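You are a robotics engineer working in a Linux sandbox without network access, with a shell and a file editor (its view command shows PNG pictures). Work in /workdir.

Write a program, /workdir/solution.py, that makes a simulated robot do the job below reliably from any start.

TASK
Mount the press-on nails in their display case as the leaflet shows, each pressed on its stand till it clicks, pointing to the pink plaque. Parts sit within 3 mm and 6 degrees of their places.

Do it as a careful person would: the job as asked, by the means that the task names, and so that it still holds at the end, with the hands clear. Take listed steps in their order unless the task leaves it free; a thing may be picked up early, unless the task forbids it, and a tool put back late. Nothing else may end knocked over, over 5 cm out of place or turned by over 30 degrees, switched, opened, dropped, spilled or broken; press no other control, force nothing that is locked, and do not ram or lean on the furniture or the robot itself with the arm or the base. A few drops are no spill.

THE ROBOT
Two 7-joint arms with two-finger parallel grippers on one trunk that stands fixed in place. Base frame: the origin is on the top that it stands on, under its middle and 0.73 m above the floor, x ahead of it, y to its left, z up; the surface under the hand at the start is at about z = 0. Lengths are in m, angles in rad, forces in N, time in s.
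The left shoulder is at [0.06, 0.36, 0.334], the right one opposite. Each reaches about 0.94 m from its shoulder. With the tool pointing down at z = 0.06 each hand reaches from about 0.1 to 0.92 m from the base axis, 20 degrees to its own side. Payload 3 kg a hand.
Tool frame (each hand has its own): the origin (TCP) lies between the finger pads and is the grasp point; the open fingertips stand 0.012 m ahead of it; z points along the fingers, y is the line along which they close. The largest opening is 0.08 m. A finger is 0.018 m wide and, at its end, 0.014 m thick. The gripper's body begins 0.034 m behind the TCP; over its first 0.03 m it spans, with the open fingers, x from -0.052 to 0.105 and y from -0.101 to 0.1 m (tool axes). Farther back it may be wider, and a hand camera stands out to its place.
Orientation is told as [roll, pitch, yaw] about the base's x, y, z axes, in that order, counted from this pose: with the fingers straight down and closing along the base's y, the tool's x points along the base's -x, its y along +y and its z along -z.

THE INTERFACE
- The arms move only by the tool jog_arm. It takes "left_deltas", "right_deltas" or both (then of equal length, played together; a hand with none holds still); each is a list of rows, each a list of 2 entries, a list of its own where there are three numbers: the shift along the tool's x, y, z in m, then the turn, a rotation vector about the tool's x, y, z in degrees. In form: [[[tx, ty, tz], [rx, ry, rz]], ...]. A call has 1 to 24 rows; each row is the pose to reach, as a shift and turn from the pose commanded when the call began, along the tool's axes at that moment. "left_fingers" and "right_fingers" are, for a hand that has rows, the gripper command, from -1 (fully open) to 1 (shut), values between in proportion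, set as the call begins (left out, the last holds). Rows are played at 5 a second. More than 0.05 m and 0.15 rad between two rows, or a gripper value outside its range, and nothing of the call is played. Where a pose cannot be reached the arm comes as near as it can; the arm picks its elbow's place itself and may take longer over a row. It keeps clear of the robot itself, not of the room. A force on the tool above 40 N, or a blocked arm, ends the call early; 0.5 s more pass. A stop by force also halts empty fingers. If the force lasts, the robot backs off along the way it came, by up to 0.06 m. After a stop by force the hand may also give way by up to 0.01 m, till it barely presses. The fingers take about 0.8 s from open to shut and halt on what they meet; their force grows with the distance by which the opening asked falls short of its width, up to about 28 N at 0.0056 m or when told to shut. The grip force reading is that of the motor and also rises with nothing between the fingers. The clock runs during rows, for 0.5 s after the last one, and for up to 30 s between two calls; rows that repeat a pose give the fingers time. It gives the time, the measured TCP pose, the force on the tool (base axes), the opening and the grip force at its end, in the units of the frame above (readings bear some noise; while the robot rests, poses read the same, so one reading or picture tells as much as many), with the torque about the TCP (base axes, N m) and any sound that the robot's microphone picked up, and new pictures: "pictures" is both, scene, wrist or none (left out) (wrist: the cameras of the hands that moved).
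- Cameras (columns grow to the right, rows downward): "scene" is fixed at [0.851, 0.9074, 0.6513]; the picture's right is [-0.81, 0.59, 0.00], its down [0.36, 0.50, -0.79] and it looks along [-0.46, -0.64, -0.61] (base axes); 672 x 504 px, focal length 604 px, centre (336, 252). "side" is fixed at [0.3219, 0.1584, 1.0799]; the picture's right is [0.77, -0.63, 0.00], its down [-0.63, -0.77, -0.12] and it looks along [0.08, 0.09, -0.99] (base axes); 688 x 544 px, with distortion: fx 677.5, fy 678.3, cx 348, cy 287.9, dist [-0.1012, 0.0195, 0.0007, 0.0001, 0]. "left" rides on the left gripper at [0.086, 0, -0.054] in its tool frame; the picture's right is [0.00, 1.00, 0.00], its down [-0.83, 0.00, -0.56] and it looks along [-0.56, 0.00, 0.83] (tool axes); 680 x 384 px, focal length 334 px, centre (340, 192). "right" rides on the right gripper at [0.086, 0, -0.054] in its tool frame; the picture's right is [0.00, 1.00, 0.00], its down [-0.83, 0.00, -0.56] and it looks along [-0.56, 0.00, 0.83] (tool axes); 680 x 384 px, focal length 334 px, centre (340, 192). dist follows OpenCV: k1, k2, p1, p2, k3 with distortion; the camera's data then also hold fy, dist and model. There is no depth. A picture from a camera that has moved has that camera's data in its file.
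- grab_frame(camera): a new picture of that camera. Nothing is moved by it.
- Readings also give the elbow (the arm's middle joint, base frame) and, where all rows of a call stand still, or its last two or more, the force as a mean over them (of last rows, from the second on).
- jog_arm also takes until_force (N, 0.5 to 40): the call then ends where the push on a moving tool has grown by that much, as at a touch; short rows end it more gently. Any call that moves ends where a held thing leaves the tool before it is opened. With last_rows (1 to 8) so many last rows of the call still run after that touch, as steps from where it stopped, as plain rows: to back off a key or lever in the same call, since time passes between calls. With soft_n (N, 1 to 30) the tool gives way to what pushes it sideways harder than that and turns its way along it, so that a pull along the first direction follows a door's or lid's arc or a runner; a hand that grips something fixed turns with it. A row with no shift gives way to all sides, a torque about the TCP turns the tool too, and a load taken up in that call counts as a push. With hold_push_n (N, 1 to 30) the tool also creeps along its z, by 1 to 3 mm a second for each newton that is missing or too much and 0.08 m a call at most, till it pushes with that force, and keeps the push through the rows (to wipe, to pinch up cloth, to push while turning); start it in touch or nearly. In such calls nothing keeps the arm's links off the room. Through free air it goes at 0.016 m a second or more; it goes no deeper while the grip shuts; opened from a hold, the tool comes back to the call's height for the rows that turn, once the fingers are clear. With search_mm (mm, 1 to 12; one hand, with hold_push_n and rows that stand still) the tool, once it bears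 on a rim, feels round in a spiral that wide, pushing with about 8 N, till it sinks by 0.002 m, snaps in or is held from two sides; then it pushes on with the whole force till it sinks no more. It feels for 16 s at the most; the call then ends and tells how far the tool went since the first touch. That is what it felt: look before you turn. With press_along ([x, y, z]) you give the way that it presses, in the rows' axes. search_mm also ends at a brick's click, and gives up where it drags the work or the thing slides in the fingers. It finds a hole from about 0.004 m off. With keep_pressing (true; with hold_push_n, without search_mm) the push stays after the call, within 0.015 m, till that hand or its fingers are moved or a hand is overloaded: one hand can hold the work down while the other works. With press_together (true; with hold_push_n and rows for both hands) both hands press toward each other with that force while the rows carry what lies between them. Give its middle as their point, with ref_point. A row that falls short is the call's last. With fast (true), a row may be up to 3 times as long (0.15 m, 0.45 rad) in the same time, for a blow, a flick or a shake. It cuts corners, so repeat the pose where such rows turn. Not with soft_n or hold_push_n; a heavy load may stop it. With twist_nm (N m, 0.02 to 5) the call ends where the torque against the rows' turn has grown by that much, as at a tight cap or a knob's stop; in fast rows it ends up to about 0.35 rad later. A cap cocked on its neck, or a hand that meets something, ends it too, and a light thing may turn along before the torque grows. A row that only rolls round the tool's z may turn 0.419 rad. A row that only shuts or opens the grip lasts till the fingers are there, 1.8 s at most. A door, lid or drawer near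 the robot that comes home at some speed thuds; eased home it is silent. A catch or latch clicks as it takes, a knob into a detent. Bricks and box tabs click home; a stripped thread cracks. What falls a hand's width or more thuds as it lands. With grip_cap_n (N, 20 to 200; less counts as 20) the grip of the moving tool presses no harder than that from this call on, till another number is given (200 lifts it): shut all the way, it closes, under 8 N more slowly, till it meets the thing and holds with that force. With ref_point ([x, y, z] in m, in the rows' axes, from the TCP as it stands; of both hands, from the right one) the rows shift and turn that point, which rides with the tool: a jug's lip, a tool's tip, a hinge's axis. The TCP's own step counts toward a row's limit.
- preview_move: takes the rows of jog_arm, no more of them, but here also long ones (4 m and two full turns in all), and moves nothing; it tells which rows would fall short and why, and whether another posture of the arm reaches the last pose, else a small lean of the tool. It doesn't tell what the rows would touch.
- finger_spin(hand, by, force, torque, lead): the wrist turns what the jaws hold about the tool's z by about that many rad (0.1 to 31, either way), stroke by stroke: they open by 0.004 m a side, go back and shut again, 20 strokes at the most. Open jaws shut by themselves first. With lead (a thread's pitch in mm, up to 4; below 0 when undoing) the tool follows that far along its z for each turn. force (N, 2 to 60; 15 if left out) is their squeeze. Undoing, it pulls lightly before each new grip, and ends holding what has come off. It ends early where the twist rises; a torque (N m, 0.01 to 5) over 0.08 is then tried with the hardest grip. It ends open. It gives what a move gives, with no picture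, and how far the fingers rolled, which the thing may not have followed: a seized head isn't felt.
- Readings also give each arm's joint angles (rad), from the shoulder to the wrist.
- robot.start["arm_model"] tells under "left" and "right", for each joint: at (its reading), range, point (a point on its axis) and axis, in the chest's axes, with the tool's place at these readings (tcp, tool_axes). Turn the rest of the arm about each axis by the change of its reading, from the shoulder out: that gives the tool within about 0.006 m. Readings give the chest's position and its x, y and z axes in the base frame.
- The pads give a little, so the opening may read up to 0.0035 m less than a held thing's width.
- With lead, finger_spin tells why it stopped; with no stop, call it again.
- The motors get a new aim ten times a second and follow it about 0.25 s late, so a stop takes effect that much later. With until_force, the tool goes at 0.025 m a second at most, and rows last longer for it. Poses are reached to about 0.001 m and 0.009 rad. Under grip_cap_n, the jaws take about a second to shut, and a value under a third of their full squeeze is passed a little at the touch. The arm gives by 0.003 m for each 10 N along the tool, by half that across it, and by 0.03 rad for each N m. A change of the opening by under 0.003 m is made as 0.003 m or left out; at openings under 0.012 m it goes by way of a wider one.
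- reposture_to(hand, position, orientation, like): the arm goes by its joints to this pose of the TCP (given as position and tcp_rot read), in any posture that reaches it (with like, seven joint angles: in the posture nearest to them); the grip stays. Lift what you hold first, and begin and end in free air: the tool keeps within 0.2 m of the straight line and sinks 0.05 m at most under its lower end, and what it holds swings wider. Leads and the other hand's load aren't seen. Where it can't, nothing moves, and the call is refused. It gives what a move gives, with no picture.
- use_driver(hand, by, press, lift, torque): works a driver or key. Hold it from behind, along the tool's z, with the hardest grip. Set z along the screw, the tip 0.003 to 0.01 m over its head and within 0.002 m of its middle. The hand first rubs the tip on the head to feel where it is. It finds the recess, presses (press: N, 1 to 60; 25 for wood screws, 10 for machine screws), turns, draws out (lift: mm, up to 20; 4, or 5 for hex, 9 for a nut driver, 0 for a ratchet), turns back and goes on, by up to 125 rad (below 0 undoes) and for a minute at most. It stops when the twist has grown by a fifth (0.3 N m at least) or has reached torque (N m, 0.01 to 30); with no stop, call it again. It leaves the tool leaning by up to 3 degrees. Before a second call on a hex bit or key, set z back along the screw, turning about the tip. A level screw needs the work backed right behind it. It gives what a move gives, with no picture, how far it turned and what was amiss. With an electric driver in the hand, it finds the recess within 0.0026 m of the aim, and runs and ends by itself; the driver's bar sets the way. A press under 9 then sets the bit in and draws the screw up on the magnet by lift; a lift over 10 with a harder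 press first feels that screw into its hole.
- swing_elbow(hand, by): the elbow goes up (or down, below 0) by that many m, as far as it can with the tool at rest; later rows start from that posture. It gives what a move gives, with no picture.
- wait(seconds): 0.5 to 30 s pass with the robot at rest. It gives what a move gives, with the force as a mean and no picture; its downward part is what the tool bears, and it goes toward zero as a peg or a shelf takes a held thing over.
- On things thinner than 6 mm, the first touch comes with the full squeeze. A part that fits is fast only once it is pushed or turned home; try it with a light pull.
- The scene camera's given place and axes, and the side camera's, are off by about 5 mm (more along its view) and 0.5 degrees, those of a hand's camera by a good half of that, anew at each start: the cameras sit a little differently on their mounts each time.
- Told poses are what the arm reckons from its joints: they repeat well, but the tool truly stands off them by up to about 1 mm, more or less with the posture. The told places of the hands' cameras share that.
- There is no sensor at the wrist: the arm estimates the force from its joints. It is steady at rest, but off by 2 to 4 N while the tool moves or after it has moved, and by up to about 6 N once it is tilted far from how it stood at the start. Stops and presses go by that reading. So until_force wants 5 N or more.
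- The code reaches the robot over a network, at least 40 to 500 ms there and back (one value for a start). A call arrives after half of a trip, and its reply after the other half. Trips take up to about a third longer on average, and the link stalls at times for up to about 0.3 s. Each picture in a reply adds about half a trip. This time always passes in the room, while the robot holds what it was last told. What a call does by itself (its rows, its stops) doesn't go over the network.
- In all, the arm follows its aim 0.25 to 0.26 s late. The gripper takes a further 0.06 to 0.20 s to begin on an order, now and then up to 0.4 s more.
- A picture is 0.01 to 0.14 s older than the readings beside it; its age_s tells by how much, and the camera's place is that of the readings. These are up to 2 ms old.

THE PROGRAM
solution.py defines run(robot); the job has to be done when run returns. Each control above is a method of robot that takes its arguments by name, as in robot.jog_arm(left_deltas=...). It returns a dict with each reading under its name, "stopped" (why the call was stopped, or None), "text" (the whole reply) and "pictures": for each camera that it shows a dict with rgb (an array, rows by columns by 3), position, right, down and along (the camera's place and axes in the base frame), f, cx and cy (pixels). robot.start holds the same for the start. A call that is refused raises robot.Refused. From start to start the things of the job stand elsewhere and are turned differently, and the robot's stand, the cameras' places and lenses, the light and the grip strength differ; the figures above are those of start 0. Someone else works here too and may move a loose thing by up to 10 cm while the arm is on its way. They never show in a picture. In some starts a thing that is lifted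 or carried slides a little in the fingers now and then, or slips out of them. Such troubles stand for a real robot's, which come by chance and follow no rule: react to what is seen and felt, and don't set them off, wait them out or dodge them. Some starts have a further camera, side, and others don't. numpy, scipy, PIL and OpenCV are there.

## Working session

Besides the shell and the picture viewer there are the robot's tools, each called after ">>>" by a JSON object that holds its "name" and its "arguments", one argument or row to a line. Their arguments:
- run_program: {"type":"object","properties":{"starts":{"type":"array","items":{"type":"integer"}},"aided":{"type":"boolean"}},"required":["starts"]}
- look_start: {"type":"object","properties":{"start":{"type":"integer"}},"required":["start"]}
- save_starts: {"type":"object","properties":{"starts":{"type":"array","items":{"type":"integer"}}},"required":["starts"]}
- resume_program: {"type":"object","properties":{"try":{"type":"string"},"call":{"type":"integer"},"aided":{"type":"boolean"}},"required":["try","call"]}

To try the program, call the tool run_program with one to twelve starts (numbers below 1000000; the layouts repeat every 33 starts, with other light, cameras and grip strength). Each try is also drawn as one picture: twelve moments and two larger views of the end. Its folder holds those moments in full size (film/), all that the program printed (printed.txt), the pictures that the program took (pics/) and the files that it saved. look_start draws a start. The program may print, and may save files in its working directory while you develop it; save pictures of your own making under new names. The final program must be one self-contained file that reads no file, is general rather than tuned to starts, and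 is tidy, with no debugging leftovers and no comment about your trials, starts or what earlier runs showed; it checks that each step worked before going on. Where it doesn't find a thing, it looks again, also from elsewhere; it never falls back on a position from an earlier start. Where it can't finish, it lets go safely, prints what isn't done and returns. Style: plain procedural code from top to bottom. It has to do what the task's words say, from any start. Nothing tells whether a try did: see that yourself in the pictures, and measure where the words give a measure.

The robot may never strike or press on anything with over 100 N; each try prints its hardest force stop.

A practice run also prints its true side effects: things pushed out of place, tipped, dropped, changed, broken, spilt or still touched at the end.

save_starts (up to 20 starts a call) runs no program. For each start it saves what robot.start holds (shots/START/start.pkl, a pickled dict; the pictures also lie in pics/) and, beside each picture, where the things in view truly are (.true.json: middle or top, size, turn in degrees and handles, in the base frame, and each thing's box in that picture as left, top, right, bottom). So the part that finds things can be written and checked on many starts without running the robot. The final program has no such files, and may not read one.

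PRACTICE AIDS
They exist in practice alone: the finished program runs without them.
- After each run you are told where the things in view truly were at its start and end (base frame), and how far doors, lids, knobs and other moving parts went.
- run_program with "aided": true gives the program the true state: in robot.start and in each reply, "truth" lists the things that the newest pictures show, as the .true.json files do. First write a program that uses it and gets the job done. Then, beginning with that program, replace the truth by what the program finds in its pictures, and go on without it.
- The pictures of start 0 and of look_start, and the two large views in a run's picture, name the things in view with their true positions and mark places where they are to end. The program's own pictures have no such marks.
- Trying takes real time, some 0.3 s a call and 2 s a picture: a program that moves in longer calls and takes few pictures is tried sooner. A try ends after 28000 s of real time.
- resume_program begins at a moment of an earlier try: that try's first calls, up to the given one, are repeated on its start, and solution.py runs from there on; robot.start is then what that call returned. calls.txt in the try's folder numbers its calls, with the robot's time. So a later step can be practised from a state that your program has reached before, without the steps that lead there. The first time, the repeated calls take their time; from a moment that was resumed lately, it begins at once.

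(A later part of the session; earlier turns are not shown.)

```bash
cd /workdir; cat src/c_plan.py
```

```text
# ---------------------------------------------------------------- choosing postures

HOVER = at(z=0.09)
HAND_BALLS = ARM_BALLS[ARM_BALLS[:, 0] == 6, 1:]


def finger_balls(opening):
    return np.array([[0, side * (opening / 2 + out), z, radius] for side in (1, -1)
                     for out, z, radius in ((0.007, 0.004, 0.008), (0.007, -0.005, 0.008), (0.013, -0.018, 0.012))])


def ball_gap(tools, balls, planes):
    """How far some balls that ride with the tool stay from these solids, over all the poses."""
    return min((distance_to(planes, placed(tool, balls[:, :3])) - balls[:, 3]).min() for tool in tools)


def room_gap(hand, joints, planes):
    """For each posture, how far the arm stays from the room."""
    centres = arm_balls(hand, joints)[:, 3:]
    return (np.minimum(distance_to(planes, centres), centres[..., 2]) - ARM_BALLS[3:, 4]).min(1)


def rest_posture(hand):
    """Folded out of the other arm's way."""
    if hand == state["near"]:
        return np.array([-1.3, -0.1, 0, 2.3, 0, 0.95, -0.8])
    return np.array([0.15, -0.95, 0, 2.85, 0, 1.25, -0.6])


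def awkwardness(hand, joints, planes, least_slack):
    """For each posture, how awkward it is; endless if it can't be used."""
    slack = np.minimum(joints - LOW, HIGH - joints).min(1)
    own, room = own_gap(hand, joints, rest_posture(OTHER[hand])), room_gap(hand, joints, planes)
    cost = (4 * np.maximum(0.25 - slack, 0) + 40 * np.maximum(0.035 - own, 0) + 900 * np.maximum(0.011 - own, 0)
            + 60 * np.maximum(0.015 - room, 0) + 0.5 * np.maximum(np.abs(joints[:, 4]) - 0.8, 0)
            + 0.3 * np.abs(joints[:, 2]) + 3 * np.maximum(0.8 - joints[:, 3], 0)
            + 4 * (np.abs(joints[:, 4]) > 2) * (joints[:, 3] > 2.75))
    return np.where((slack > least_slack) & (own > -0.004) & (room > 0.003) & (joints[:, 3] > 0.62), cost, np.inf)


def usable_postures(hand, tool, planes):
    """The postures in which the arm can be sent to a tool pose, and what each costs."""
    joints = postures(hand, tool)
    joints = joints[(np.abs(joints[:, 2]) < 1.5) & (np.minimum(joints - LOW, HIGH - joints).min(1) > 0.14)]
    cost = awkwardness(hand, joints, planes, 0.14) if len(joints) else np.zeros(0)
    cost += 12 * sum(other == hand and apart(pose, tool) < 0.02 and np.trace(pose[:3, :3].T @ tool[:3, :3]) > 2.985
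                     for other, pose in state["failed"])
    return joints[cost < np.inf], cost[cost < np.inf]


def reach(hand, tool, planes, opening):
    """The cost of working at a pose, and the posture from which to go down to it."""
    way = [at(z=rise) @ tool for rise in (0, 0.03, 0.06)]
    fingers = ball_gap(way, finger_balls(opening), planes)
    if fingers < 0.0005 or ball_gap(way, HAND_BALLS, planes) < 0.003:
        return np.inf, None
    high, high_cost = usable_postures(hand, HOVER @ tool, planes)
    if not len(high):
        return np.inf, None
    low = lowered(hand, high, HOVER[2, 3])
    cost = awkwardness(hand, low, planes, 0.05) + 0.5 * high_cost + 4 * np.maximum(np.abs(low - high).max(1) - 0.3, 0)
    cost += 60 * max(0.008 - fingers, 0) + 1000 * max(0.003 - fingers, 0)
    return cost.min(), high[cost.argmin()] if cost.min() < np.inf else None


def finger_drop(tool):
    """How far the fingertips reach below the tool's origin."""
    return -(box(0.017, 0, 0, 0.0123) @ tool[2, :3]).min()


def tips_at(point, yaw, lean, gap=0.0007):
    """The tool's pose with the fingertips down to a point; if it leans, their ends pass it by this gap."""
    tool = at(*point, yaw, lean) @ DOWNWARD @ at(lean and math.copysign(0.0085, lean) - gap / lean, 0, -0.0123)
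    tool[2, 3] = point[2] + finger_drop(tool)
    return tool


def width_across(name):
    """The width of a thing where it is gripped."""
    if name in NAILS:
        return 2 * points_of(name)[:, 0].max()
    return {"stand": 0.012, "cover": 0.054, "base": 0.0695, "rack": 0.004}[name.split()[0]]


def by_ends(name, hold):
    """Whether a hold has a nail's two ends between the fingers."""
    return name in NAILS and abs(hold[1, 1]) > 0.95


def holds(name, pose, planes):
    """The ways to hold a resting thing: what each costs, the tool's pose in the thing's axes, the opening before."""
    if name in NAILS and not is_perched(pose):
        return lying_nail_holds(name, pose, planes)
    lengthwise, spare, leans = pose[:3, 0], 0.022, (0, 0.25, -0.2)
    if name in NAILS:
        grips, lengthwise, spare = [(0, at(0, 0.002, -0.003))], pose[:3, 1], 0.008
        leans = (0, 0.15, -0.15, 0.3, -0.3, 0.45, -0.42, 0.6)
    elif name in STANDS and is_upright(pose):
        grips = [(0, at(z=0.021)), (2, at(z=0.027)), (4, at(z=0.031))]
        leans = (0, 0.25, -0.25, 0.5, -0.45, 0.75, -0.7, 0.9, 1, 1.1)
    elif name in STANDS:
        grips, lengthwise, spare = [(0, at(z=0.0225))], pose[:3, 2], 0.012
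        leans = (-0.42, -0.3, -0.15, 0, 0.3, 0.6)
    elif name == "cover":
        upper = at(0, 0.022 * pose[2, 1], 0.034 + 0.018 * pose[2, 2])
        grips = [(30 * abs(x), at(x) @ upper) for x in (0, -0.03, 0.03, -0.06, 0.06, -0.09, 0.09)]
        leans += (0.5, -0.45, 0.75, 1)
        spare += 0.004 * is_on_side(pose)
    elif name == "base":
        grips = [(10 * abs(x), at(x, 0, 0.009)) for x in (0, -0.05, 0.05, -0.09, 0.09)]
        leans += (0.5, -0.45)
    else:
        grips, lengthwise, spare = [(0, rib @ at(z=-0.007)) for rib in free_ribs()], pose[:3, 1], 0.013
    found, opening = [], min(width_across(name) + spare, 0.08)
    itself = bounds(placed(pose, points_of(name)), yaw_of(pose))[None]
    for extra, grip in grips:
        point = (pose @ grip)[:3, 3]
        for yaw in math.atan2(lengthwise[1], lengthwise[0]) + np.array([0, math.pi]):
            floor = max(floor_under(placed(at(*point, yaw), (0, side * opening / 2, 0)), planes) for side in (1, -1))
            for lean in leans if floor < point[2] + 0.002 else ():
                tool = at(*point, yaw, lean) @ DOWNWARD @ at(z=-0.004)
                tool[2, 3] = max(tool[2, 3], floor + finger_drop(tool) + 0.001)
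                if name != "cover" or ball_gap([tool], HAND_BALLS, itself) > 0.003:
                    found.append((extra + 3 * abs(lean), inverse(pose) @ tool, opening))
    return found


def lying_nail_holds(name, pose, planes):
    """A nail on its back is taken by its sides; face up, these lie on the ground, so its ends are better."""
    tips = floor_under(pose[:3, 3], planes) + 0.0013
    sides, ends = (*placed(pose, (0, 0.002, 0))[:2], tips), (*pose[:2, 3], tips)
    ways = [(4 * is_upright(pose), sides, yaw, width_across(name) + 0.008) for yaw in (math.pi / 2, -math.pi / 2)]
    ways += [(0, ends, yaw, END_OPENING) for yaw in (0, math.pi) if is_upright(pose)]
    leans = (0, 0.15, -0.15, 0.3, -0.3, 0.45) if is_upright(pose) else (0, 0.15, -0.15)
    return [(extra + 6 * abs(lean), inverse(pose) @ tips_at(point, yaw_of(pose) + yaw, lean), opening)
            for extra, point, yaw, opening in ways for lean in leans]


def span(name, pose, yaw, planes):
    """The box round a lying thing along some yaw: least corner (at the fingertips' height), middle, far corner."""
    points = placed(pose, points_of(name)) @ turn(2, yaw)
    low, middle, high = np.linspace(points.min(0), points.max(0), 3)
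    low[2] = max(low[2], floor_under(pose[:3, 3] + (0, 0, 0.003), planes)) + 0.0017
    return low, middle, high


def rough_holds(name, pose, planes):
    """The ways to get a small thing out of a tight spot, gripped from any side; a lying stand also by its foot."""
    best_yaw, found = math.pi / 2 * (name in NAILS and not is_upright(pose)), []
    for yaw in np.arange(0, 6.2, math.pi / 6):
        axes = turn(2, yaw_of(pose) + yaw)
        low, middle, high = span(name, pose, yaw_of(pose) + yaw, planes)
        cost = 2 * abs(math.sin(2 * yaw)) + 4 * abs(math.sin(yaw - best_yaw))
        grips = [(4e4 * shift ** 2, middle[0] + shift, 0) for shift in (0.005, -0.005, 0.009, -0.009)]
        foot = [placed(pose, (0, 0, 0.003)) @ axes[:, 0]] if name in STANDS and abs(math.sin(yaw)) < 0.6 else []
        for along, lean in itertools.product([middle[0]] + foot, (0, 0.3, -0.3, 0.45, -0.45, 0.6)):
            grips.append((3 * abs(lean) + 50 * abs(along - middle[0]), along, lean))
        for extra, along, lean in grips:
            tool = tips_at(axes @ (along, middle[1], low[2]), yaw_of(pose) + yaw, lean)
            found.append((cost + extra, inverse(pose) @ tool, high[1] - low[1] + 0.007))
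    return found


def touches(name, pose, planes):
    """The ways to set the shut fingertips, or one of the open ones, on a nail's crest, right over its stand."""
    return [(max(40 * lean, -80 * lean) + abs(math.cos(yaw)) + 30 * abs(aside),
             tips_at((0, 0.0018, 0.0039), yaw, lean, 0.0002) @ at(y=aside), max(2 * abs(aside) - 0.011, 0))
            for yaw in np.arange(0, 6.2, math.pi / 6) for lean in (0, 0.1, -0.1, 0.25, -0.25, 0.45)
            for aside in (0, 0.025, -0.025, 0.045, -0.045)]


def rubs(name, pose, planes):
    """The ways to set the shut fingertips on a lying nail so as to drag it."""
    return [(3 * abs(lean) + 500 * short,
             inverse(pose) @ tips_at(placed(at(*pose[:3, 3], yaw), (short, 0, 0.0035)), yaw, lean), 0)
            for yaw in np.arange(0, 6.2, math.pi / 8) for lean in (0, 0.3, -0.3, 0.45, -0.45, 0.6, 0.8, 1)
            for short in ((0, 0.003) if lean > 0.5 else (0,))]


def shoves(name, pose, planes):
    """The ways to set one fingertip or both behind a lying thing so as to push it, each with the goal it leads to."""
    beside = min(state["things"]["base"], state["things"]["rack"], key=lambda other: apart(other, pose))
    fingers = [(quarter, 0, 0) for quarter in range(4)] + [(0, 0.008, 0), (2, 0.008, 0)]
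    fingers += [(quarter, 0.022, centre) for quarter in (0, 2) for centre in (0.018, -0.018)]
    found = []
    for way in yaw_of(beside) + np.arange(0, 6.2, math.pi / 12):
        axes, (low, middle, high) = turn(2, way), span(name, pose, way, planes)
        path = np.outer(np.linspace(0, 0.075, 11), axes[:, 0])
        lack = crowding(name, (pose[:3, 3] + path) * (1, 1, 0), 0.09)
        for (quarter, opening, centre), lean, aside in itertools.product(
                fingers, (0, 0.3, 0.6, 0.9, 1.1), (0, 0.004, -0.004, 0.008, -0.008)):
            behind = 0.013 + 0.004 * (quarter % 2) + (high[2] - low[2]) * math.tan(lean) * (quarter == 0)
            point = axes @ (low[0] - behind, middle[1] + centre + aside, 0)
            tool, balls = at(*point, way + quarter * math.pi / 2, lean) @ DOWNWARD @ at(z=-0.01), finger_balls(opening)
            tool[2, 3] = low[2] + finger_drop(tool)
            room = distance_to(planes, placed(tool, balls[:, :3]) + path[:, None]) - balls[:, 3]
            steps = np.cumprod(room.min(1) > 0.001).sum() - 1
            if steps * 0.0075 > behind + 0.008:
                cost = 60 * lack[steps] + 3 * lean + 6e4 * aside ** 2 + 200 * abs(opening - 0.008) + 2 - 0.2 * steps
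                found.append((cost, inverse(pose) @ tool, opening, at(*path[steps]) @ pose))
    return found


def roll_path(pose, way):
    """The shifts by which a fingertip rolls the toppled cover over its lower edge, pressing lightly, and leaves it."""
    tip = np.array((-0.007, 0, 0.054) if is_on_side(pose) else (0, 0, 0.068))
    arc = [turn(1, angle) @ tip * (0.95 + 0.025 * angle ** 2) - tip for angle in np.linspace(0, 1.35, 17)]
    return [at(*turn(2, way) @ point) for point in arc + [arc[-1] + (0.03, 0, 0)]]


def rolls(name, pose, planes):
    """The ways to set the shut fingertips on the toppled cover, by its rim, each with the goal of their path."""
    found, (inset, leans) = [], (0.012, (0.6, -0.55)) if is_on_side(pose) else (0.001, (0, 0.1, -0.1))
    for way in yaw_of(pose) + np.array([math.pi / 2, -math.pi / 2]):
        axes, (_, middle, (edge, _, height)) = turn(2, way), span(name, pose, way, planes)
        lack = crowding(name, (box(height, 0.2, 0, 0) + (edge + height, middle[1], 0)) @ axes.T, 0.06).max()
        for aside, lean in itertools.product((0, 0.04, -0.04), leans) if axes[:, 0] @ pose[:3, 2] < 0.5 else ():
            tool = at(*axes @ (edge - inset, middle[1] + aside, height), way + math.pi * (lean < 0), lean) @ DOWNWARD
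            cost = 100 * lack + 40 * abs(aside) + abs(lean - leans[0])
            found.append((cost, inverse(pose) @ tool @ at(z=-0.012), 0, roll_path(pose, way)[-1] @ pose))
    return found


def alike(name, pose):
    """The poses in which a thing is just as it is in this one."""
    return turned(pose, 1 if not is_upright(pose) else 24 if name in STANDS else 2 if name == "cover" else 1)


def cheapest(hand, poses, hold, planes, opening):
    """Of some poses of a held thing, the handiest: its cost, the posture above it and the pose."""
    return min(((*reach(hand, pose @ hold, planes, opening), pose) for pose in poses), key=lambda option: option[0])


def obstacles(name, goal, things):
    """The solids for a hand that takes a thing to a goal: neither the thing nor the stand that it goes on."""
    return solids({other: pose for other, pose in things.items()
                   if other != name and (other not in STANDS or name not in NAILS or apart(pose, goal) > 0.005)})


def plan_transfer(name, goals, things, limit=np.inf, manner=holds):
    """The handiest way to take a thing to one of some goals, if there is one that costs less than the limit."""
    planes = obstacles(name, goals[0], things)
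    later = obstacles(name, goals[0], without(things, *riders(name)))
    ways = manner(name, things[name], planes)
    if len(alike(name, things[name])) > 1:
        ways = [way for way in ways if way[1][0, 0] < 0]
    options = [(extra + 0.6 * (hand != state["near"]), hand, *way) for hand in SIDE for extra, *way in ways]
    best = {"cost": np.inf, "name": name}
    for extra, hand, hold, opening, *own_goals in sorted(options, key=lambda option: option[0]):
        if extra + 0.3 > min(best["cost"], limit):
            break
        pick, joints, pose = cheapest(hand, alike(name, things[name]), hold, planes, opening)
        if extra + pick < min(best["cost"], limit):
            put, _, goal = cheapest(hand, own_goals or goals, hold, later, opening - 0.002)
            if extra + pick + put < min(best["cost"], limit):
                best = {"cost": extra + pick + put, "name": name, "hand": hand, "hold": hold, "opening": opening,
                        "joints": joints, "pose": pose, "goal": goal, "manner": manner}
    return best


def plan_meeting(hand, name, hold):
    """Where the two hands can face each other, with a nail's hollow side toward the hand that holds it.

    Gives that hand's posture, the other's posture a little way off, and the other's hold on the nail's ends."""
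    planes, other, options = solids(without(state["things"], name)), OTHER[hand], []
    for along, height, slant in itertools.product((0.36, 0.48), (0.17, 0.28), (0, 0.4, 0.8)):
        for spin in np.arange(0.2, 6.2, math.pi / 4):
            nail = (at(*room_point(along, 0.08, height), -SIDE[state["near"]] * slant, roll=SIDE[hand] * math.pi / 2)
                    @ at(yaw=spin))
            giving, giving_cost = usable_postures(hand, nail @ hold, planes)
            for ends in turned(at(z=0.007) @ DOWNWARD, 2) if len(giving) else ():
                waiting, waiting_cost = usable_postures(other, nail @ ends @ at(z=-0.09), planes)
                taking_cost = usable_postures(other, nail @ ends, planes)[1]
                if len(waiting) and len(taking_cost):
                    options.append((giving_cost.min() + waiting_cost.min() + taking_cost.min() + 5 * height,
                                    giving[giving_cost.argmin()], waiting[waiting_cost.argmin()], ends))
    if not options:
        raise Trouble("the hands can't meet")
    log("meeting cost %.1f" % min(option[0] for option in options))
    return min(options, key=lambda option: option[0])[1:]


def crowding(name, spots, room):
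    """What some places lack of this much room for a thing, and of a fair distance from the robot and the edge."""
    feet = np.linalg.norm(spots[:, None, :2] - TRUNK_BALLS[[0, 5, 10], :2], axis=-1).min(1)
    free = distance_to(solids(without(state["things"], name)), spots)
    return (np.maximum(room - free, 0) + np.maximum(0.3 - feet, 0) / 2
            + 3 * np.maximum(TABLE_EDGE + 0.1 - spots @ state["inward"], 0))


def clearance(points, planes):
    """How far some points on the table stay from these solids and from the arms' feet."""
    feet = np.linalg.norm(points[:, None, :2] - FEET[:, :2], axis=-1) - FEET[:, 2]
    return min(distance_to(planes, points).min(), feet.min())


def plan_sweep(name):
    """How to set one end of the cover down over a lying thing, and the pull that takes that to a roomier place."""
    things, pose, options = state["things"], state["things"][name], []
    planes, best = solids(without(things, name, "cover")), {"cost": np.inf}
    rim = np.array([[x, y, 0.005] for x in np.linspace(-0.105, 0.105, 18) for y in (-0.027, 0, 0.027)])
    pulls = np.array([pull for pull in rings((0.04, 0), (0.07, 0), (0.13, 0))[::2] if pull[0] > -0.001])
    for way in np.arange(0, 6.2, math.pi / 24):
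        low, middle, high = span(name, pose, way, planes)
        start, slack = at(yaw=way) @ at(low[0] + 0.097, middle[1]), 0.024 - high[1] + middle[1]
        shifts = (pulls - pulls.clip(-slack, slack) * (0, 1, 0)) @ turn(2, -way)
        lack = crowding(name, (pose[:3, 3] + [*shifts, (0, 0, 0)]) * (1, 1, 0), 0.05)
        for pull, shift, left in zip(pulls @ turn(2, -way), shifts, lack):
            swept = (placed(start, rim) + np.linspace(0 * pull, pull, 12)[:, None]).reshape(-1, 3)
            if slack > 0.004 and left < lack[-1] - 0.01 and clearance(swept, planes) > 0.004:
                options.append((200 * left, start, at(*pull), at(*shift) @ pose))
    for extra, start, pull, end in sorted(options, key=lambda option: option[0])[:60]:
        plan = plan_transfer("cover", alike("cover", start), things, best["cost"] - extra)
        if plan["cost"] < np.inf:
            plan["cost"] += extra + reach(plan["hand"], pull @ plan["goal"] @ plan["hold"], planes, 0.056)[0]
            best = min(best, dict(plan, pull=pull, end=end), key=lambda option: option["cost"])
    return best


def ways_out(name):
    """The roomiest of the poses to which a lying nail can be dragged."""
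    pose, shifts = state["things"][name], rings((0.07, 0))
    paths = pose[:3, 3] + (0, 0, 0.004) + np.linspace(0.2 * shifts, shifts, 12)
    gap = distance_to(solids(without(state["things"], name)), paths).min(0)
    lack = crowding(name, paths[-1] * (1, 1, 0), 0.09) + 10 * np.maximum(0.012 - gap, 0)
    return [at(*shift) @ pose for shift in shifts[lack < lack.min() + 0.025]]


def free_spots(name, room):
    """Places on the table this far from everything else: near the thing, near the base and between the arms."""
    things, found = state["things"], []
    spots = np.array([room_point(along, inward, 0.005) for along in np.arange(0.05, 0.85, 0.04)
                      for inward in np.arange(TABLE_EDGE + 0.14, 0.32, 0.04)])
    lack = crowding(name, spots, room)
    for middle in (things[name][:3, 3], things.get("base", things[name])[:3, 3], (0.4, 0, 0), (0.4, 0, 0)):
        spot = spots[(10 * lack + np.linalg.norm(spots - middle, axis=1)).argmin()]
        found.append(at(*spot[:2]))
        lack[np.linalg.norm(spots - spot, axis=1) < 0.09] = np.inf
    return found


def riders(name):
    """The nails that go with a thing when it is slid."""
    things = state["things"]
    return [nail for nail in NAILS if name == "rack" and nail in things and is_on_rib(things[nail])]


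def moved_to(name, pose):
    """The things as they would be with one of them elsewhere."""
    things = state["things"]
    return {**things, **{other: pose @ inverse(things[name]) @ things[other] for other in [name] + riders(name)}}


def is_on_rib(pose):
    return abs(pose[2, 3] - ON_RIB) < 0.004


def is_perched(pose):
    """Whether a nail rests on a rib or on a stand."""
    return is_on_rib(pose) or abs(pose[2, 3] - ON_STAND) < 0.005


def has_fallen(name):
    """Whether a stand or a nail has left its first place and lies about."""
    return name in state["last seen"] and (name in STANDS or name in NAILS and not is_perched(state["things"][name]))


def small_shifts(name, distance=0.04):
    """Poses to which the base or the rack can be slid while staying this close to where it was found."""
    home, things = state["home"][name], state["things"]
    others = solids(without(things, name, *riders("rack")))
    rim = points_of(name) * (1, 1, 0) + (0, 0, 0.005)
    poses = [at(distance * math.cos(way), distance * math.sin(way)) @ home @ at(yaw=yaw)
             for yaw in (0, 0.22, -0.22, 0.42, -0.42) for way in np.arange(0, 6.2, math.pi / 4)]
    poses += [home @ at(yaw=yaw) for yaw in (0.42, -0.42)]
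    needed = min(0.008, clearance(placed(things[name], rim), others) - 0.001)

    def gap(pose, share):
        return clearance(placed(things[name] @ nudge(share * between(things[name], pose)), rim), others)

    return [pose for pose in poses if all(gap(pose, share) > needed for share in (0.35, 0.7, 1))]
```

```bash
cd /workdir; cat src/e_see.py; cat src/b_things.py
```

```text
# ---------------------------------------------------------------- reading pictures

# A tint lies along a stretch of log(red / green), log(blue / green), and within a range of log brightness,
# all counted from the table top's: from, to, spread, darkest, lightest.
TINTS = {"table": ((-0.025, 0.008), (0.05, -0.02), 0.024, -1.0, 1.5),
         "cover": ((-0.08, 0.012), (-0.14, 0.015), 0.022, -0.8, 0.2),
         "white": ((-0.26, 0.045), (-0.15, -0.085), 0.028, -0.55, 1.5),
         "dark": ((-0.22, 0.02), (-0.1, -0.03), 0.07, -5, -0.9),
         "wood": ((0.0, -0.3), (0.12, -0.5), 0.05, -1.4, 1),
         "gold": ((0.1, -0.8), (0.3, -1.5), 0.13, -2, 1),
         "plaque": ((0.2, 0.08), (0.65, 0.38), 0.06, -1.4, 1),
         "red": ((0.7, -0.05), (2.2, 0.4), 0.13, -2.2, 1),
         "blue": ((-0.35, 0.35), (-1.2, 1.0), 0.12, -2, 1),
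         "purple": ((0.0, 0.35), (0.5, 1.2), 0.09, -2, 1),
         "green": ((-0.45, -0.15), (-1.7, -0.5), 0.1, -2, 1)}


def tint_maps(rgb, hand):
    """For each tint, how likely each pixel is to have it."""
    red, green, blue = np.log(cv2.GaussianBlur(rgb, (0, 0), 0.8) + 4).transpose(2, 0, 1)
    colour = np.stack([red - green, blue - green, (red + green + blue) / 3], -1)
    pink = (np.abs(colour[..., 0] + colour[..., 1] - 0.33) < 0.19) & (colour[..., 1] > -0.15) & (colour[..., 2] > 3.6)
    if pink.mean() > 0.06 and not is_held("cover"):
        state["table tint"][hand] = np.median(colour[pink], 0)
    colour -= state["table tint"][hand]
    likely = {}
    for tint, (start, end, spread, darkest, lightest) in TINTS.items():
        stretch = np.float32(end) - np.float32(start)
        off = colour[..., :2] - np.float32(start)
        off -= (off @ stretch / (stretch @ stretch)).clip(0, 1)[..., None] * stretch
        beyond = colour[..., 2].clip(darkest, lightest) - colour[..., 2]
        misfit = (off ** 2).sum(-1) / spread ** 2 + (beyond / 0.12) ** 2
        likely[tint] = (1 + misfit / 6) ** -4
    total = sum(likely.values()) + 0.004
    likely["pale"] = likely["white"] + likely["dark"] * (colour[..., 2] + 1.6).clip(0, 0.5) * 2
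    likely["coolness"] = total * (colour[..., 1] + 0.5 * colour[..., 0])
    green_line = cv2.morphologyEx(colour[..., 1], cv2.MORPH_BLACKHAT, np.ones((15, 15)))
    likely["rim"] = total * ((green_line - 0.04) / 0.08).clip(0, 1)
    return {tint: value / total for tint, value in likely.items()}


def project(view, points):
    """The pixels of some points; far outside the picture for those behind the camera."""
    own = placed(inverse(view["camera"]), points)
    return view["centre"] + view["f"] * own[..., :2] / np.maximum(own[..., 2:], 0.01)


def sample(image, pixels):
    return cv2.remap(image, pixels.astype(np.float32), None, cv2.INTER_LINEAR)


def blank_out(view, points, margin=2):
    """Leave the part of a picture that these points span out of account."""
    ahead = points[placed(inverse(view["camera"]), points)[:, 2] > 0.012]
    if len(ahead) > 2:
        hull = cv2.convexHull(project(view, ahead).round().astype(np.int32))
        cv2.fillConvexPoly(view["open"], hull, 0)
        cv2.polylines(view["open"], [hull], True, 0, 2 * margin)


def nail_white(view):
    """How likely each pixel is to be a nail's white; against the base's cream lining it is told by its cooler shade."""
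    tints, off_base = view["tints"], view["open"].copy()
    if "base" in state["things"]:
        blank_out(dict(view, open=off_base), placed(state["things"]["base"], points_of("base")))
    lining = tints["coolness"][(off_base == 0) & (tints["white"] > 0.5)]
    if len(lining) < 100:
        return tints["pale"]
    return tints["pale"] * ((tints["coolness"] - np.median(lining) - 0.004) / 0.02).clip(np.maximum(off_base, 0.15), 1)


def make_view(picture, hand):
    """A hand's picture with its camera's pose, its tints and the part that the robot doesn't hide."""
    rgb, tool, width = picture["rgb"].astype(np.float32), tool_of(hand), width_of(hand)
    view = {"rgb": rgb, "tool": tool, "width": width, "camera": tool @ state["mount"][hand], "f": picture["f"],
            "centre": np.array([picture["cx"], picture["cy"]]) - 0.5, "tints": tint_maps(rgb, hand),
            "open": np.ones(rgb.shape[:2], np.float32)}
    view["tints"]["snow"] = nail_white(view)
    for side in (1, -1):
        tip = box(0.0176, 0.0146, -0.0056, 0.012, side * (width / 2 + 0.0073))
        root = np.vstack([box(0.021, 0.012, -0.0056, -0.0056, side * (width / 2 + 0.014)),
                          box(0.021, 0.016, -0.03, -0.03, side * (width / 2 + 0.02))])
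        for points in (tip, root):
            blank_out(view, placed(tool, points))
    view["open nearby"] = view["open"].copy()
    others = np.c_[arm_balls(OTHER[hand], joints_of(OTHER[hand])), ARM_BALLS[:, 4]]
    corners = np.vstack([rings((1, 0), (0.7, 0.7), (0.7, -0.7))[::2], [[0, 0, 1]]])
    for ball in np.vstack([TRUNK_BALLS[:, :4], others]):
        blank_out(view, (ball[:3] + ball[3] * corners).clip((-9, -9, 0), 9))
    blank_out(view, MAST_FOOT)
    blank_out(view, MAST_PLATE)
    return view


def outline(view, shape, pose):
    """Points on the shape's plain outline: in its own axes, their outward directions in the picture, their parts."""
    hulls = []
    for _, points, _ in shape:
        pixels = project(view, placed(pose, points))
        corners = cv2.convexHull(pixels.astype(np.float32), returnPoints=False).ravel()
        corners = np.r_[corners, corners[0]]
        sides = np.diff(pixels[corners], axis=0)
        lengths = np.linalg.norm(sides, axis=1) + 1e-9
        hulls.append((points[corners], pixels[corners[:-1]], sides[:, ::-1] * (1, -1) / lengths[:, None], lengths))
    found = []
    for index, ((tint, _, wall), (points, _, normals, lengths)) in enumerate(zip(shape, hulls)):
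        run = np.r_[0, np.cumsum(lengths.clip(0, 100))]
        marks = np.arange(0.5, run[-1], 1 + run[-1] / 300)
        own = np.stack([np.interp(marks, run, points[:, i]) for i in range(3)], 1)
        outward = normals[np.searchsorted(run, marks) - 1]
        pixels = project(view, placed(pose, own))
        plain = ((project(view, placed(pose, own - (0, 0, wall))) - pixels) * outward).sum(1) < 1
        for other, (_, corners, sides, _) in enumerate(hulls):
            if other > index or (other < index and wall >= 0 and shape[other][0] == tint):
                plain &= (pixels @ sides.T - (corners * sides).sum(1)).max(1) > 1
        found.append(np.c_[own, outward, np.full(len(own), index), pixels][plain])
    found = np.vstack(found + [np.full(8, -9)])
    found = found[sample(view["open"], found[None, :, 6:])[0] > 0.99]
    return found[:, :3], found[:, 3:5], found[:, 5].astype(int)


def edges(view, shape, pose, reach):
    """How far outward from the shape's outline the picture's edges lie, in pixels, and how clear they are."""
    own, outward, parts = outline(view, shape, pose)
    if not len(own):
        return own, outward, np.zeros(0), np.zeros(0), np.zeros(0)
    steps = np.arange(-reach - 2, reach + 2.1, 0.5)
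    lines = project(view, placed(pose, own))[:, None] + steps[:, None] * outward[:, None]
    tinted = np.choose(parts[:, None], [sample(view["tints"][tint], lines) for tint, _, _ in shape])
    usable = sample(view["open"], lines)
    drop = (tinted[:, :-8] + tinted[:, 1:-7] - tinted[:, 7:-1] - tinted[:, 8:]) / 2
    agreeing = drop[:, 2 * reach].clip(0, 1)
    if reach > 2:
        drop = drop * usable[:, :-8] * usable[:, 8:] * (1 - 0.6 * (steps[4:-4] / reach) ** 2)
        drop = cv2.GaussianBlur(drop, (5, 1), 0)
        return own, outward, steps[4:-4][drop.argmax(1)], drop.max(1).clip(0, 1), agreeing
    colours = sample(view["rgb"], lines)
    contrast = colours[:, 3:5].mean(1) - colours[:, -5:-3].mean(1)
    slope = np.einsum("nsc,nc->ns", colours[:, 2:-4] - colours[:, 4:-2], contrast).clip(0) ** 2 + 1e-6
    clear = (np.linalg.norm(contrast, axis=1) / (colours.mean((1, 2)) + 10) / 0.5).clip(0, 1)
    return own, outward, slope @ steps[3:-3] / slope.sum(1), clear * (0.3 + 0.7 * agreeing), agreeing


def fit(views, shape, guess, spread, reaches=(12, 8, 5, 3, 3, 2, 2, 2)):
    """Lay a shape on its edges in the pictures; spread is how far it may shift and turn in its own axes."""
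    pose, spread = guess, np.array(spread) + 1e-7
    for reach in reaches:
        slopes, misses, weights = [], [], []
        for view in views:
            own, outward, miss, clear, _ = edges(view, view.get("shape", shape), pose, reach)
            pixels = project(view, placed(pose, own))
            slopes.append(np.stack([((project(view, placed(pose @ nudge(1e-5 * axis), own)) - pixels) * outward).sum(1)
                                    for axis in np.eye(6)], 1) / 1e-5)
            misses.append(miss)
            weights.append(clear)
        slopes, misses, weights = np.vstack(slopes) * spread, np.concatenate(misses), np.concatenate(weights)
        change, scale = np.zeros(6), reach
        for _ in range(8):
            trust = weights / (1 + ((misses - slopes @ change) / scale) ** 2) ** 2 / reach
            change = np.linalg.solve(slopes.T * trust @ slopes + np.eye(6),
                                     slopes.T * trust @ misses - between(guess, pose) / spread)
            scale = max(0.7 * scale, reach / 4)
        pose = pose @ nudge(change * spread)
    return pose


def agreement(views, shape, pose):
    """The share of a shape's outline along which the pictures agree with it."""
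    shares = np.concatenate([edges(view, view.get("shape", shape), pose, 2)[4] for view in views])
    return shares.sum() / (len(shares) + 8)


def calibrate(hand, views):
    """Find from the fingers how the hand's camera sits on its mount."""
    own = [dict(view, camera=state["mount"][hand], shape=finger_pads(view["width"]), open=np.ones_like(view["open"]))
           for view in views]
    back = [dict(view, camera=np.eye(4), shape=[part(tint, placed(inverse(view["camera"]), points))
                                               for tint, points, _ in view["shape"]]) for view in own]
    error = fit(back, None, np.eye(4), [0.003] * 3 + [0.004] * 3, (20, 12, 8, 5, 3, 3, 2, 2, 2))
    state["mount"][hand] = state["mount"][hand] @ inverse(error)
    return agreement(back, None, error)


def hiding(views, *names):
    """Copies of the views in which these things are left out of account."""
    copies = [dict(view, open=view["open"].copy()) for view in views]
    for view in copies:
        for name in set(names) & set(state["things"]):
            points = placed(state["things"][name], points_of(name))
            blank_out(view, np.vstack([points, points * (1, 1, 0)]), 4)
    return copies


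def stencils(shape, pose, cell):
    """For each tint of a shape: its lowest and highest level, and weights that answer to it in a picture from above."""
    parts = [(tint, placed(pose, points)) for tint, points, _ in shape]
    extent = max(np.linalg.norm(points[:, :2], axis=1).max() for _, points in parts)
    rim = int((0.005 + 0.08 * extent) / cell)
    middle = int(extent / cell) + rim + 1
    labels = np.full((2 * middle + 1,) * 2, -1, np.int32)
    tints = list(dict.fromkeys(tint for tint, _ in parts))
    for tint, points in parts:
        hull = cv2.convexHull(((points[:, :2] / cell + middle) * 16).round().astype(np.int32))
        cv2.fillConvexPoly(labels, hull, tints.index(tint), shift=4)
    found, disc = {}, cv2.getStructuringElement(cv2.MORPH_ELLIPSE, (2 * rim + 1,) * 2)
    for index, tint in enumerate(tints):
        inside = labels == index
        around = cv2.dilate(inside.astype(np.uint8), disc) > inside
        heights = next({points[:, 2].min(), points[:, 2].max()} for own, points in parts if own == tint)
        found[tint] = heights, (inside / inside.sum() - around / around.sum()) * math.sqrt(inside.sum())
    total = sum(weights.clip(0).sum() for _, weights in found.values())
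    return {tint: (heights, np.float32(weights / total)) for tint, (heights, weights) in found.items()}


def from_above(views, tint, grid):
    """How much of a tint the views show, on average, at each point of a level grid."""
    total, weight = 0, 0.05
    for view in views:
        pixels = project(view, grid)
        seen = sample(view["open"], pixels)
        total, weight = total + sample(view["tints"][tint], pixels) * seen, weight + seen
    return total / weight


def search(views, shape, posture, middle, radius):
    """The three likeliest poses of a shape near a point, best first, with their scores; posture is how it rests."""
    extent = max(np.linalg.norm(placed(posture, points)[:, :2], axis=1).max() for _, points, _ in shape)
    cell = 0.005 if extent > 0.2 else 0.002
    marks = np.arange(-radius - extent, radius + extent, cell)
    grid = np.stack(np.meshgrid(middle[0] + marks, middle[1] + marks), -1)
    tinted = {tint: np.min([from_above(views, tint, np.insert(grid, 2, height, -1)) for height in heights], 0)
              for tint, (heights, _) in stencils(shape, posture, cell).items()}
    tinted = {tint: cv2.morphologyEx(shares, cv2.MORPH_CLOSE, np.ones((3, 3))) for tint, shares in tinted.items()}
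    yaws = np.linspace(0, 2 * math.pi, 1 if extent < 0.012 else 24 if extent < 0.05 else 72, endpoint=False)
    best, best_yaw = np.full(grid.shape[:2], -1.0), np.zeros(grid.shape[:2])
    for yaw in yaws:
        score = sum(cv2.filter2D(tinted[tint], -1, weights, borderType=cv2.BORDER_CONSTANT)
                    for tint, (_, weights) in stencils(shape, at(yaw=yaw) @ posture, cell).items())
        best_yaw[score > best] = yaw
        best = np.maximum(best, score)
    inward = grid @ state["inward"][:2]
    best[(np.linalg.norm(grid - middle[:2], axis=-1) > radius) | (inward < TABLE_EDGE) | (inward > WALL)] = -1
    found = []
    for _ in range(3):
        peak = np.unravel_index(best.argmax(), best.shape)
        found.append((at(*grid[peak], yaw=best_yaw[peak]) @ posture, best[peak]))
        best[np.linalg.norm(grid - grid[peak], axis=-1) < max(0.02, extent / 3)] = -1
    return found


# ---------------------------------------------------------------- the things

NAILS = ("red", "blue", "white", "purple", "green")  # as in the leaflet, from the left behind the plaque
STANDS = tuple(f"stand {number}" for number in range(5))
TABLE_EDGE, WALL = -0.29, 0.56
PITCH = 0.038
PLINTH = 0.014
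ON_RIB = 0.0302
ON_STAND = 0.058
END_OPENING, END_GRIP = 0.042, 0.0256  # the openings to ask before and for a grip on a nail's ends
LYING = at(z=0.0107, pitch=1.8)  # a stand on its side
TOPPLED = [at(0, 0.034, 0.027, roll=math.pi / 2), at(z=0.068, roll=math.pi)]  # the cover on its side and on its top


def box(length, width, bottom, top, y=0.0):
    """Points along the long edges of a box."""
    return np.array([[x, y + side * width / 2, z] for x in np.linspace(-length / 2, length / 2, 9)
                     for side in (-1, 1) for z in (bottom, top)])


def rings(*profile, x=0.0):
    """Points on circles round an upright axis, each given by radius and height."""
    return np.array([[x + radius * math.cos(angle), radius * math.sin(angle), z] for radius, z in profile
                     for angle in np.arange(0, 2 * math.pi, math.pi / 12)])


def part(tint, points, wall=0.0):
    """A convex piece of a shape. A flat one tops a wall this high, or is the mouth of a hole if below 0."""
    return tint, points, wall


def shell(tint, width, stations=slice(None)):
    """The two halves of a nail, which arches over its x and points along its -y."""
    outline = ((0.0148, 0.42), (0.0125, 0.75), (0.009, 0.95), (0.003, 1), (-0.003, 0.94), (-0.0075, 0.77),
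               (-0.011, 0.56), (-0.015, 0.17))
    half = np.array([[out * width / 2, y, top - 0.0064 * out ** 1.6 - 4.8 * y ** 2]
                     for y, share in outline[stations] for out in np.linspace(0, share, 4) for top in (0.003, 0.0039)])
    return [part(tint, half), part(tint, half * (-1, 1, 1))]


def finger_pads(width):
    corners = ((0.0091, -0.0054), (0.0089, 0.0092), (0.0057, 0.012))
    pad = np.array([[way * x, width / 2 + y, z] for x, z in corners
                    for way, back in ((1, 0.0093), (-1, 0.0081)) for y in (0.0002, back)])
    return [part("dark", pad), part("dark", pad * (1, -1, 1))]


# Each shape lists its parts from the bottom up.
SHAPES = {
    "leaflet": [part("pale", box(0.42, 0.193, 0, 0)),
                part("pale", np.vstack([box(0.42, 0.193, 0, 0), box(0.42, 0.04, 0.265, 0.265, 0.0765)]))],
    "base": [part("dark", box(0.2255, 0.0695, PLINTH, PLINTH), PLINTH),
             part("plaque", box(0.101, 0.007, PLINTH, PLINTH, -0.0307), PLINTH),
             part("white", box(0.2032, 0.0472, 0.021, 0.021), 0.007)]
    + [part("dark", rings((0.0112, 0.021), x=index * PITCH), -0.007) for index in range(-2, 3)],
    "rack": [part("wood", box(0.124, 0.16, 0.01, 0.01), 0.003)],
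    "cover": [part("cover", box(0.21, 0.054, 0, 0.068))],
    "stand": [part("gold", rings((0.011, 0.0011), (0.011, 0.0075))),
              part("gold", rings((0.006, 0.0075), (0.006, 0.0295), (0.0025, 0.033))),
              part("gold", rings((0.0024, 0.033), (0.0024, 0.043))),
              part("white", rings((0.0026, 0.043), (0.0026, 0.0444), (0.0012, 0.047)))],
    "red": shell("red", 0.0177),
    "blue": shell("blue", 0.0149),
    "white": shell("snow", 0.0161),
    "purple": shell("purple", 0.0149, slice(6)) + shell("snow", 0.0149, slice(5, None)),
    "green": shell("green", 0.0137)}
RIB = box(0.009, 0.035, -0.02, 0.002)  # with some room round it
RIBS = [at(x, side * y, ON_RIB) for side in (1, -1)  # where a rib may stand on the rack, whichever way round that is
        for x, y in ((-0.04, 0.05), (0, 0.05), (0.04, 0.05), (-0.022, 0.04), (0.022, 0.04))]
COVER_RIM = ([part("rim", box(0.2102, 0.003, 0, 0.0027, side * 0.0257)) for side in (1, -1)]
             + [part("rim", box(0.003, 0.0544, 0, 0.0027) + (side * 0.1036, 0, 0)) for side in (1, -1)])


def shape_of(name):
    return SHAPES[name.split()[0]]


def points_of(name):
    return np.vstack([points for _, points, _ in shape_of(name)])


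def is_upright(pose):
    return pose[2, 2] > 0.9


def is_on_side(pose):
    return abs(pose[2, 1]) > 0.9


def grounded(name, pose):
    """A thing in the posture that it has in this pose, at the origin and touching the table."""
    return pose_from((0, 0, -(points_of(name) @ pose[2, :3]).min()), pose[:3, :3])


def seat(index):
    """Where a stand belongs, in the base's axes."""
    return at((index - 2) * PITCH, 0, PLINTH)


MAST_FOOT = rings((0.042, 0), (0.042, 0.09))
MAST_PLATE = box(0.184, 0.052, 0.09, 0.104) - (0.018, 0, 0)


def room_point(along, inward, height=0.0):
    """A point given along the wall and toward it."""
    return along * state["along"] + inward * state["inward"] + (0, 0, height)


def bounds(points, yaw=0.0, lean=0.0):
    """Six planes that bound some points and all below them; the one in front may lean back."""
    normals = np.array([[1, 0, 0], [-1, 0, 0], [0, 1, 0], [0, -1, 0], [0, 0, 1], [0, -math.cos(lean), math.sin(lean)]])
    normals = normals @ turn(2, yaw).T
    return np.c_[normals, (points @ normals.T).max(0)]


def free_ribs():
    """The ribs that the nails have left, in the rack's axes."""
    known = {**state["last seen"], **state["things"]}
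    return [rib for nail, rib in state["ribs"].items() if not is_on_rib(known[nail])]


def solids(things):
    """Everything that an arm has to keep clear of."""
    wall = pose_from(room_point(0.3, WALL), np.c_[state["along"], state["inward"], (0, 0, 1)])
    blocks = [box(3, 1, 0, 2, 0.5), box(3, 0.22, 0, 0.13)]
    if "leaflet" not in things:
        blocks += [box(0.8, 0.55, 0, 0.27) + (0.15, 0, 0), box(3, 3, 0, 0.085)]
    shelf = np.array([[*-state["inward"], 0.13 - WALL]] * 3 + [[0, 0, -1, -0.71]] * 3)
    found = [shelf, bounds(MAST_FOOT), bounds(MAST_PLATE)]
    found += [bounds(placed(wall, block), yaw_of(wall)) for block in blocks]
    for name, pose in things.items():
        points, yaw = points_of(name), yaw_of(pose)
        if name in STANDS and is_upright(pose):
            points, yaw = points[np.linalg.norm(points[:, :2], axis=1) < 0.007], yaw_of(things.get("base", pose))
        if name == "base":
            found.append(bounds(placed(pose, points[points[:, 2] > PLINTH]), yaw))
            points = points[points[:, 2] <= PLINTH]
        if name == "rack":
            found += [bounds(placed(pose @ rib, RIB), yaw) for rib in state["ribs"].values()]
        found.append(bounds(placed(pose, points), yaw, 0.52 if name == "leaflet" else 0.0))
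    return np.array(found)


def without(things, *names):
    return {name: pose for name, pose in things.items() if name not in names}


def distance_to(planes, points):
    """How far each point is from the nearest of these solids."""
    sides = planes.swapaxes(0, 1)
    over = sides[..., :3] @ points.reshape(-1, 3).T - sides[..., 3:]
    return over.max(0).min(0).reshape(points.shape[:-1])


def floor_under(point, planes):
    """The height of what lies below a point."""
    heights = np.arange(0, point[2], 0.0005)
    return heights[distance_to(planes, np.outer(heights, (0, 0, 1)) + point * (1, 1, 0)) <= 0].max(initial=0)


def place_of(name):
    """Where a nail or the cover belongs, in the base's axes."""
    return at(z=PLINTH) if name == "cover" else seat(NAILS.index(name)) @ at(0, -0.0018, ON_STAND - PLINTH)
```

```bash
cd /workdir; cp -r src old/src_ctx17; cat dev/ed.py; cat dev/sh1.py; cat dev/cov2.py; cat dev/k6all.sh; cd dev; python3 sh1.py '066_*' | head -80
```

```text
def sub(p,old,new):
    s=open(p).read(); assert s.count(old)==1,(p,old,s.count(old)); open(p,'w').write(s.replace(old,new))
def cut(p,a,b,new):
    s=open(p).read(); i=s.index(a); j=s.index(b,i); open(p,'w').write(s[:i]+new+s[j:])
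A,B,C,D,E,F,G=['/workdir/src/%s.py'%n for n in 'a_arm b_things c_plan d_move e_see f_find g_job'.split()]
from rv import *
for r in runs(sys.argv[1]):
    for i,l in enumerate(r.log):
        m=re.match(r'# plan shoves (\S+) (\S+) cost (\S+) lean (\S+)',l)
        if not m: continue
        j=next(j for j in range(i,len(r.log)) if re.match(r'\d+ picture',r.log[j]) and 'confirm '+m[1] in ' '.join(r.log[j:j+4])); k=int(r.log[j].split()[2])-1
        L=[x for x in r.log[j+1:j+12]]; L=L[:next((q for q,x in enumerate(L) if 'TROUBLE' in x or 'reposture' in x),12)+1]
        J=[x for x in L if ' jog_arm' in x]
        def tr(k): return next((t for t in r.recs[k]['truth'] or [] if short(t)==m[1]),None)
        a=next(tr(q) for q in range(k,0,-1) if tr(q)); b=next((tr(q) for q in range(k+1,len(r.recs)) if tr(q)),a)
        if any('TROUBLE' in x for x in L): print(r.d[-4:],i+1,m[1],'lean',m[4],'z%.0f'%(a['centre'][2]*1000),L[-1][22:62]); continue
        pos=lambda x:np.array(eval(re.search(r'-> \S+ (\[.*?\])',x)[1])); rot=eval(re.search(r'-> \S+ \[.*?\] (\[.*?\])',J[2])[1]); T=at(0,0,0,*rot[::-1])@DOWNWARD
        d=np.array(eval(re.search(r"deltas': \(\d+, (\[\[.*?\]\])",J[3])[1])[0]); w=T[:3,:3]@d; u=w/np.linalg.norm(w); q=round(wrap(rot[2]-math.atan2(u[1],u[0]))/1.57)%4
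        mv=np.array(b['centre'])-a['centre']
        print(r.d[-4:],i+1,m[1],'lean',m[4],'q',q,'w%.0f'%(1000*float(re.search(r' w (\S+)',J[2])[1])),'z%.0f>%.0f'%(a['centre'][2]*1000,b['centre'][2]*1000),'T%.0f>%.0f'%(a['tilt'],b['tilt']),'path %.0f/%.0f'%(1000*(pos(J[3])-pos(J[2]))@u,1000*np.linalg.norm(w)),'moved %.0f'%(1000*mv@u),'D'*('stopped' in J[2])+'S'*('stopped' in J[3]))
from t704 import *
where=sys.argv[1]; N=int(sys.argv[2]); rng=np.random.default_rng(1)
if where=='base': note('base',at(.36,-.15,0,R(-45)))
res=[]; t0=time.time()
while len(res)<N:
    up=rng.random()<.5
    if where=='rack': p=th['rack']@at(rng.uniform(-.06,.06),rng.uniform(-.078,.078),.013,rng.uniform(0,6.28),0 if up else math.pi)
    else: p=th['base']@at(rng.uniform(-.1,.1),rng.uniform(-.022,.022),.024,rng.uniform(0,6.28),0 if up else math.pi)
    th['green']=p; pl=solids(without(th,'green'))
    pts=placed(p,points_of('green')*(.75,.75,1)); pts[:,2]=p[2,3]+.006
    if distance_to(pl,pts).min()<(-.0025 if where=='rack' else 0) or distance_to(pl,p[:3,3]+(0,0,.006))<.003: continue
    c=[]
    for m in (rough_holds,shoves):
        c.append(plan_transfer('green',table_goals('green',p),th,manner=m)['cost'])
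    res.append(c)
    if min(c)==np.inf: q=inverse(th[where])@p; print((q[:2,3]*1000).round(),round(math.degrees(yaw_of(q)))%180,end='; ')
res=np.array(res); print('\n',where,'rough %.2f shove %.2f any %.2f both %.2f'%(*(res<np.inf).mean(0),(res.min(1)<np.inf).mean(),(res.max(1)<np.inf).mean()),'%.1f s each'%((time.time()-t0)/N))
cd /workdir/dev; export OMP_NUM_THREADS=1
timeout 560 python3 k6.py $(seq 0 2 32) > /tmp/k6a.txt 2>&1 & timeout 560 python3 k6.py $(seq 1 2 32) > /tmp/k6b.txt 2>&1; wait; sort -n /tmp/k6a.txt /tmp/k6b.txt | cut -c1-300 | head -50
1030 580 blue lean 0.30 q 1 w0 z7>3 T24>1 path 75/75 moved 70 
1030 770 white lean 0.90 q 1 w0 z13>13 T1>1 path 75/75 moved 4 
1030 822 white lean 0.90 q 1 w0 z13>13 T1>1 path 75/75 moved 4 
1030 874 white lean 0.90 q 1 w0 z13>13 T1>1 path 75/75 moved 1 
1030 927 white lean 0.90 q 1 w0 z13>13 T1>1 path 75/75 moved 0 
1030 979 white lean 0.90 q 1 w0 z13>13 T1>1 path 75/75 moved 26 
1030 1149 purple lean 0.30 q 0 w22 z13>13 T180>180 path 75/75 moved 32 
1030 1342 purple lean -0.00 q 0 w8 z3>3 T180>180 path 75/75 moved 69 
1030 1584 green lean 0.90 q 2 w22 z33>25 T120>150 path 21/22 moved 1 
1030 1625 green lean 0.90 q 2 w9 z25>24 T150>180 path 22/22 moved 1 
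1030 1833 green lean 0.90 z24 he left hand fell short: stopped in row 
1030 1891 green lean 0.60 q 1 w0 z24>25 T180>150 path 54/75 moved 15 S
1030 1943 green lean 0.60 q 1 w0 z25>25 T150>148 path 76/75 moved 0 
1030 1992 green lean 0.60 q 1 w0 z25>25 T148>146 path 75/75 moved 8 
1030 2053 green lean 0.90 q 3 w0 z25>3 T146>1 path 76/75 moved 54 
1032 436 red lean 0.30 q 0 w22 z13>8 T1>41 path 74/75 moved 43 
1032 476 red lean 0.90 q 1 w0 z8>8 T41>45 path 27/75 moved 8 S
1032 646 red lean 0.30 q 3 w0 z8>8 T45>45 path 74/75 moved 0 
1032 819 blue lean -0.00 q 0 w22 z24>3 T180>180 path 75/75 moved 66 
1032 856 blue lean 0.30 q 2 w9 z3>4 T180>169 path 13/22 moved 7 S
1032 987 blue lean 0.30 q 1 w0 z4>3 T170>180 path 75/75 moved 59 
1032 1363 white lean -0.00 q 1 w0 z3>3 T1>1 path 75/75 moved 71 
1032 1637 purple lean 0.30 q 3 w0 z3>3 T180>180 path 75/75 moved 70 
1032 2100 green lean 0.30 q 0 w8 z11>9 T143>121 path 19/75 moved 12 S
1032 2282 green lean -0.00 z9 he right hand fell short: stopped in row
1033 632 red lean 0.30 q 2 w22 z19>18 T58>54 path 22/22 moved 1 
1033 673 red lean -0.00 q 0 w22 z18>3 T54>1 path 75/75 moved 59 
1033 1298 white lean 0.30 q 3 w0 z3>3 T180>180 path 75/75 moved 62 
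1033 1654 purple lean 0.30 q 3 w0 z13>13 T180>180 path 44/75 moved 30 S
1033 2064 green lean -0.00 q 3 w0 z13>13 T180>180 path 67/67 moved 56 
1033 2192 green lean 0.30 q 3 w0 z3>3 T180>180 path 75/75 moved 63 
1034 672 white lean 0.30 q 2 w22 z13>4 T180>167 path 75/75 moved 16 
1034 719 white lean 0.30 q 3 w0 z4>3 T167>180 path 75/75 moved 64 
1034 1370 green lean 0.60 q 2 w22 z24>24 T1>1 path 23/23 moved 9 
1035 966 green lean -0.00 q 1 w0 z13>3 T1>180 path 75/75 moved 55 
1035 1016 green lean 0.30 q 2 w22 z3>3 T180>180 path 41/75 moved 22 S
1035 1145 green lean -0.00 q 2 w7 z3>3 T180>180 path 23/22 moved 11 
1038 369 red lean 0.30 q 1 w0 z13>5 T1>13 path 75/75 moved 56 
1038 632 blue lean 0.30 q 2 w22 z24>24 T1>1 path 23/22 moved 14 
1038 1399 green lean 0.90 q 3 w0 z24>24 T1>10 path 76/75 moved 7 
1038 1500 green lean 0.60 q 3 w0 z24>24 T1>2 path 9/75 moved 4 S
1038 1602 green lean 0.90 q 3 w0 z24>24 T1>8 path 75/75 moved 37 
1038 1734 green lean 0.60 q 1 w0 z3>3 T180>180 path 75/75 moved 0 
1041 706 blue lean -0.00 q 2 w9 z24>24 T180>180 path 23/22 moved 14 
1045 565 blue lean 0.30 q 3 w0 z24>25 T180>151 path 75/75 moved 22 
1045 709 blue lean 0.90 q 3 w0 z25>25 T151>154 path 75/75 moved 0 
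1045 1215 purple lean 0.30 q 3 w0 z13>3 T180>180 path 75/75 moved 56 
1047 339 red lean 0.30 q 1 w0 z13>13 T180>180 path 18/75 moved 9 S
1047 427 red lean 0.30 q 1 w0 z13>9 T180>154 path 76/75 moved 40 
1047 498 red lean -0.00 q 3 w0 z9>3 T154>180 path 75/75 moved 72 
1047 789 blue lean 0.30 q 2 w22 z24>25 T180>164 path 22/22 moved 3 
1047 862 blue lean 0.30 q 2 w22 z25>25 T164>168 path 22/22 moved 2 
1047 925 blue lean 1.10 q 2 w22 z25>25 T168>169 path 22/23 moved 3 
1047 1062 blue lean 0.90 q 2 w22 z25>25 T169>170 path 22/22 moved 2 
1047 1178 blue lean 1.10 q 2 w22 z25>24 T170>172 path 23/23 moved 4 
1047 1311 white lean 0.30 q 3 w0 z13>13 T180>180 path 75/75 moved 4 
1047 1736 purple lean -0.00 q 1 w0 z3>3 T1>1 path 52/52 moved 44 
1047 2176 green lean -0.00 q 2 w8 z28>28 T73>76 path 75/75 moved 1 
1050 384 red lean 0.30 q 1 w0 z13>13 T1>1 path 75/75 moved 30 
1050 651 blue lean 0.30 q 3 w0 z3>3 T180>180 path 75/75 moved 69 
1053 1095 green lean 0.30 q 3 w0 z13>3 T180>170 path 75/75 moved 53 
1053 1134 green lean -0.00 q 1 w0 z3>3 T170>180 path 75/75 moved 67 
1055 1339 green lean 0.30 q 2 w22 z24>24 T1>1 path 20/22 moved 1 S
1055 1419 green lean 1.10 q 1 w0 z24>24 T1>1 path 30/30 moved 0 
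1055 1523 green lean 1.10 q 2 w22 z24>26 T1>16 path 23/23 moved 4 
```

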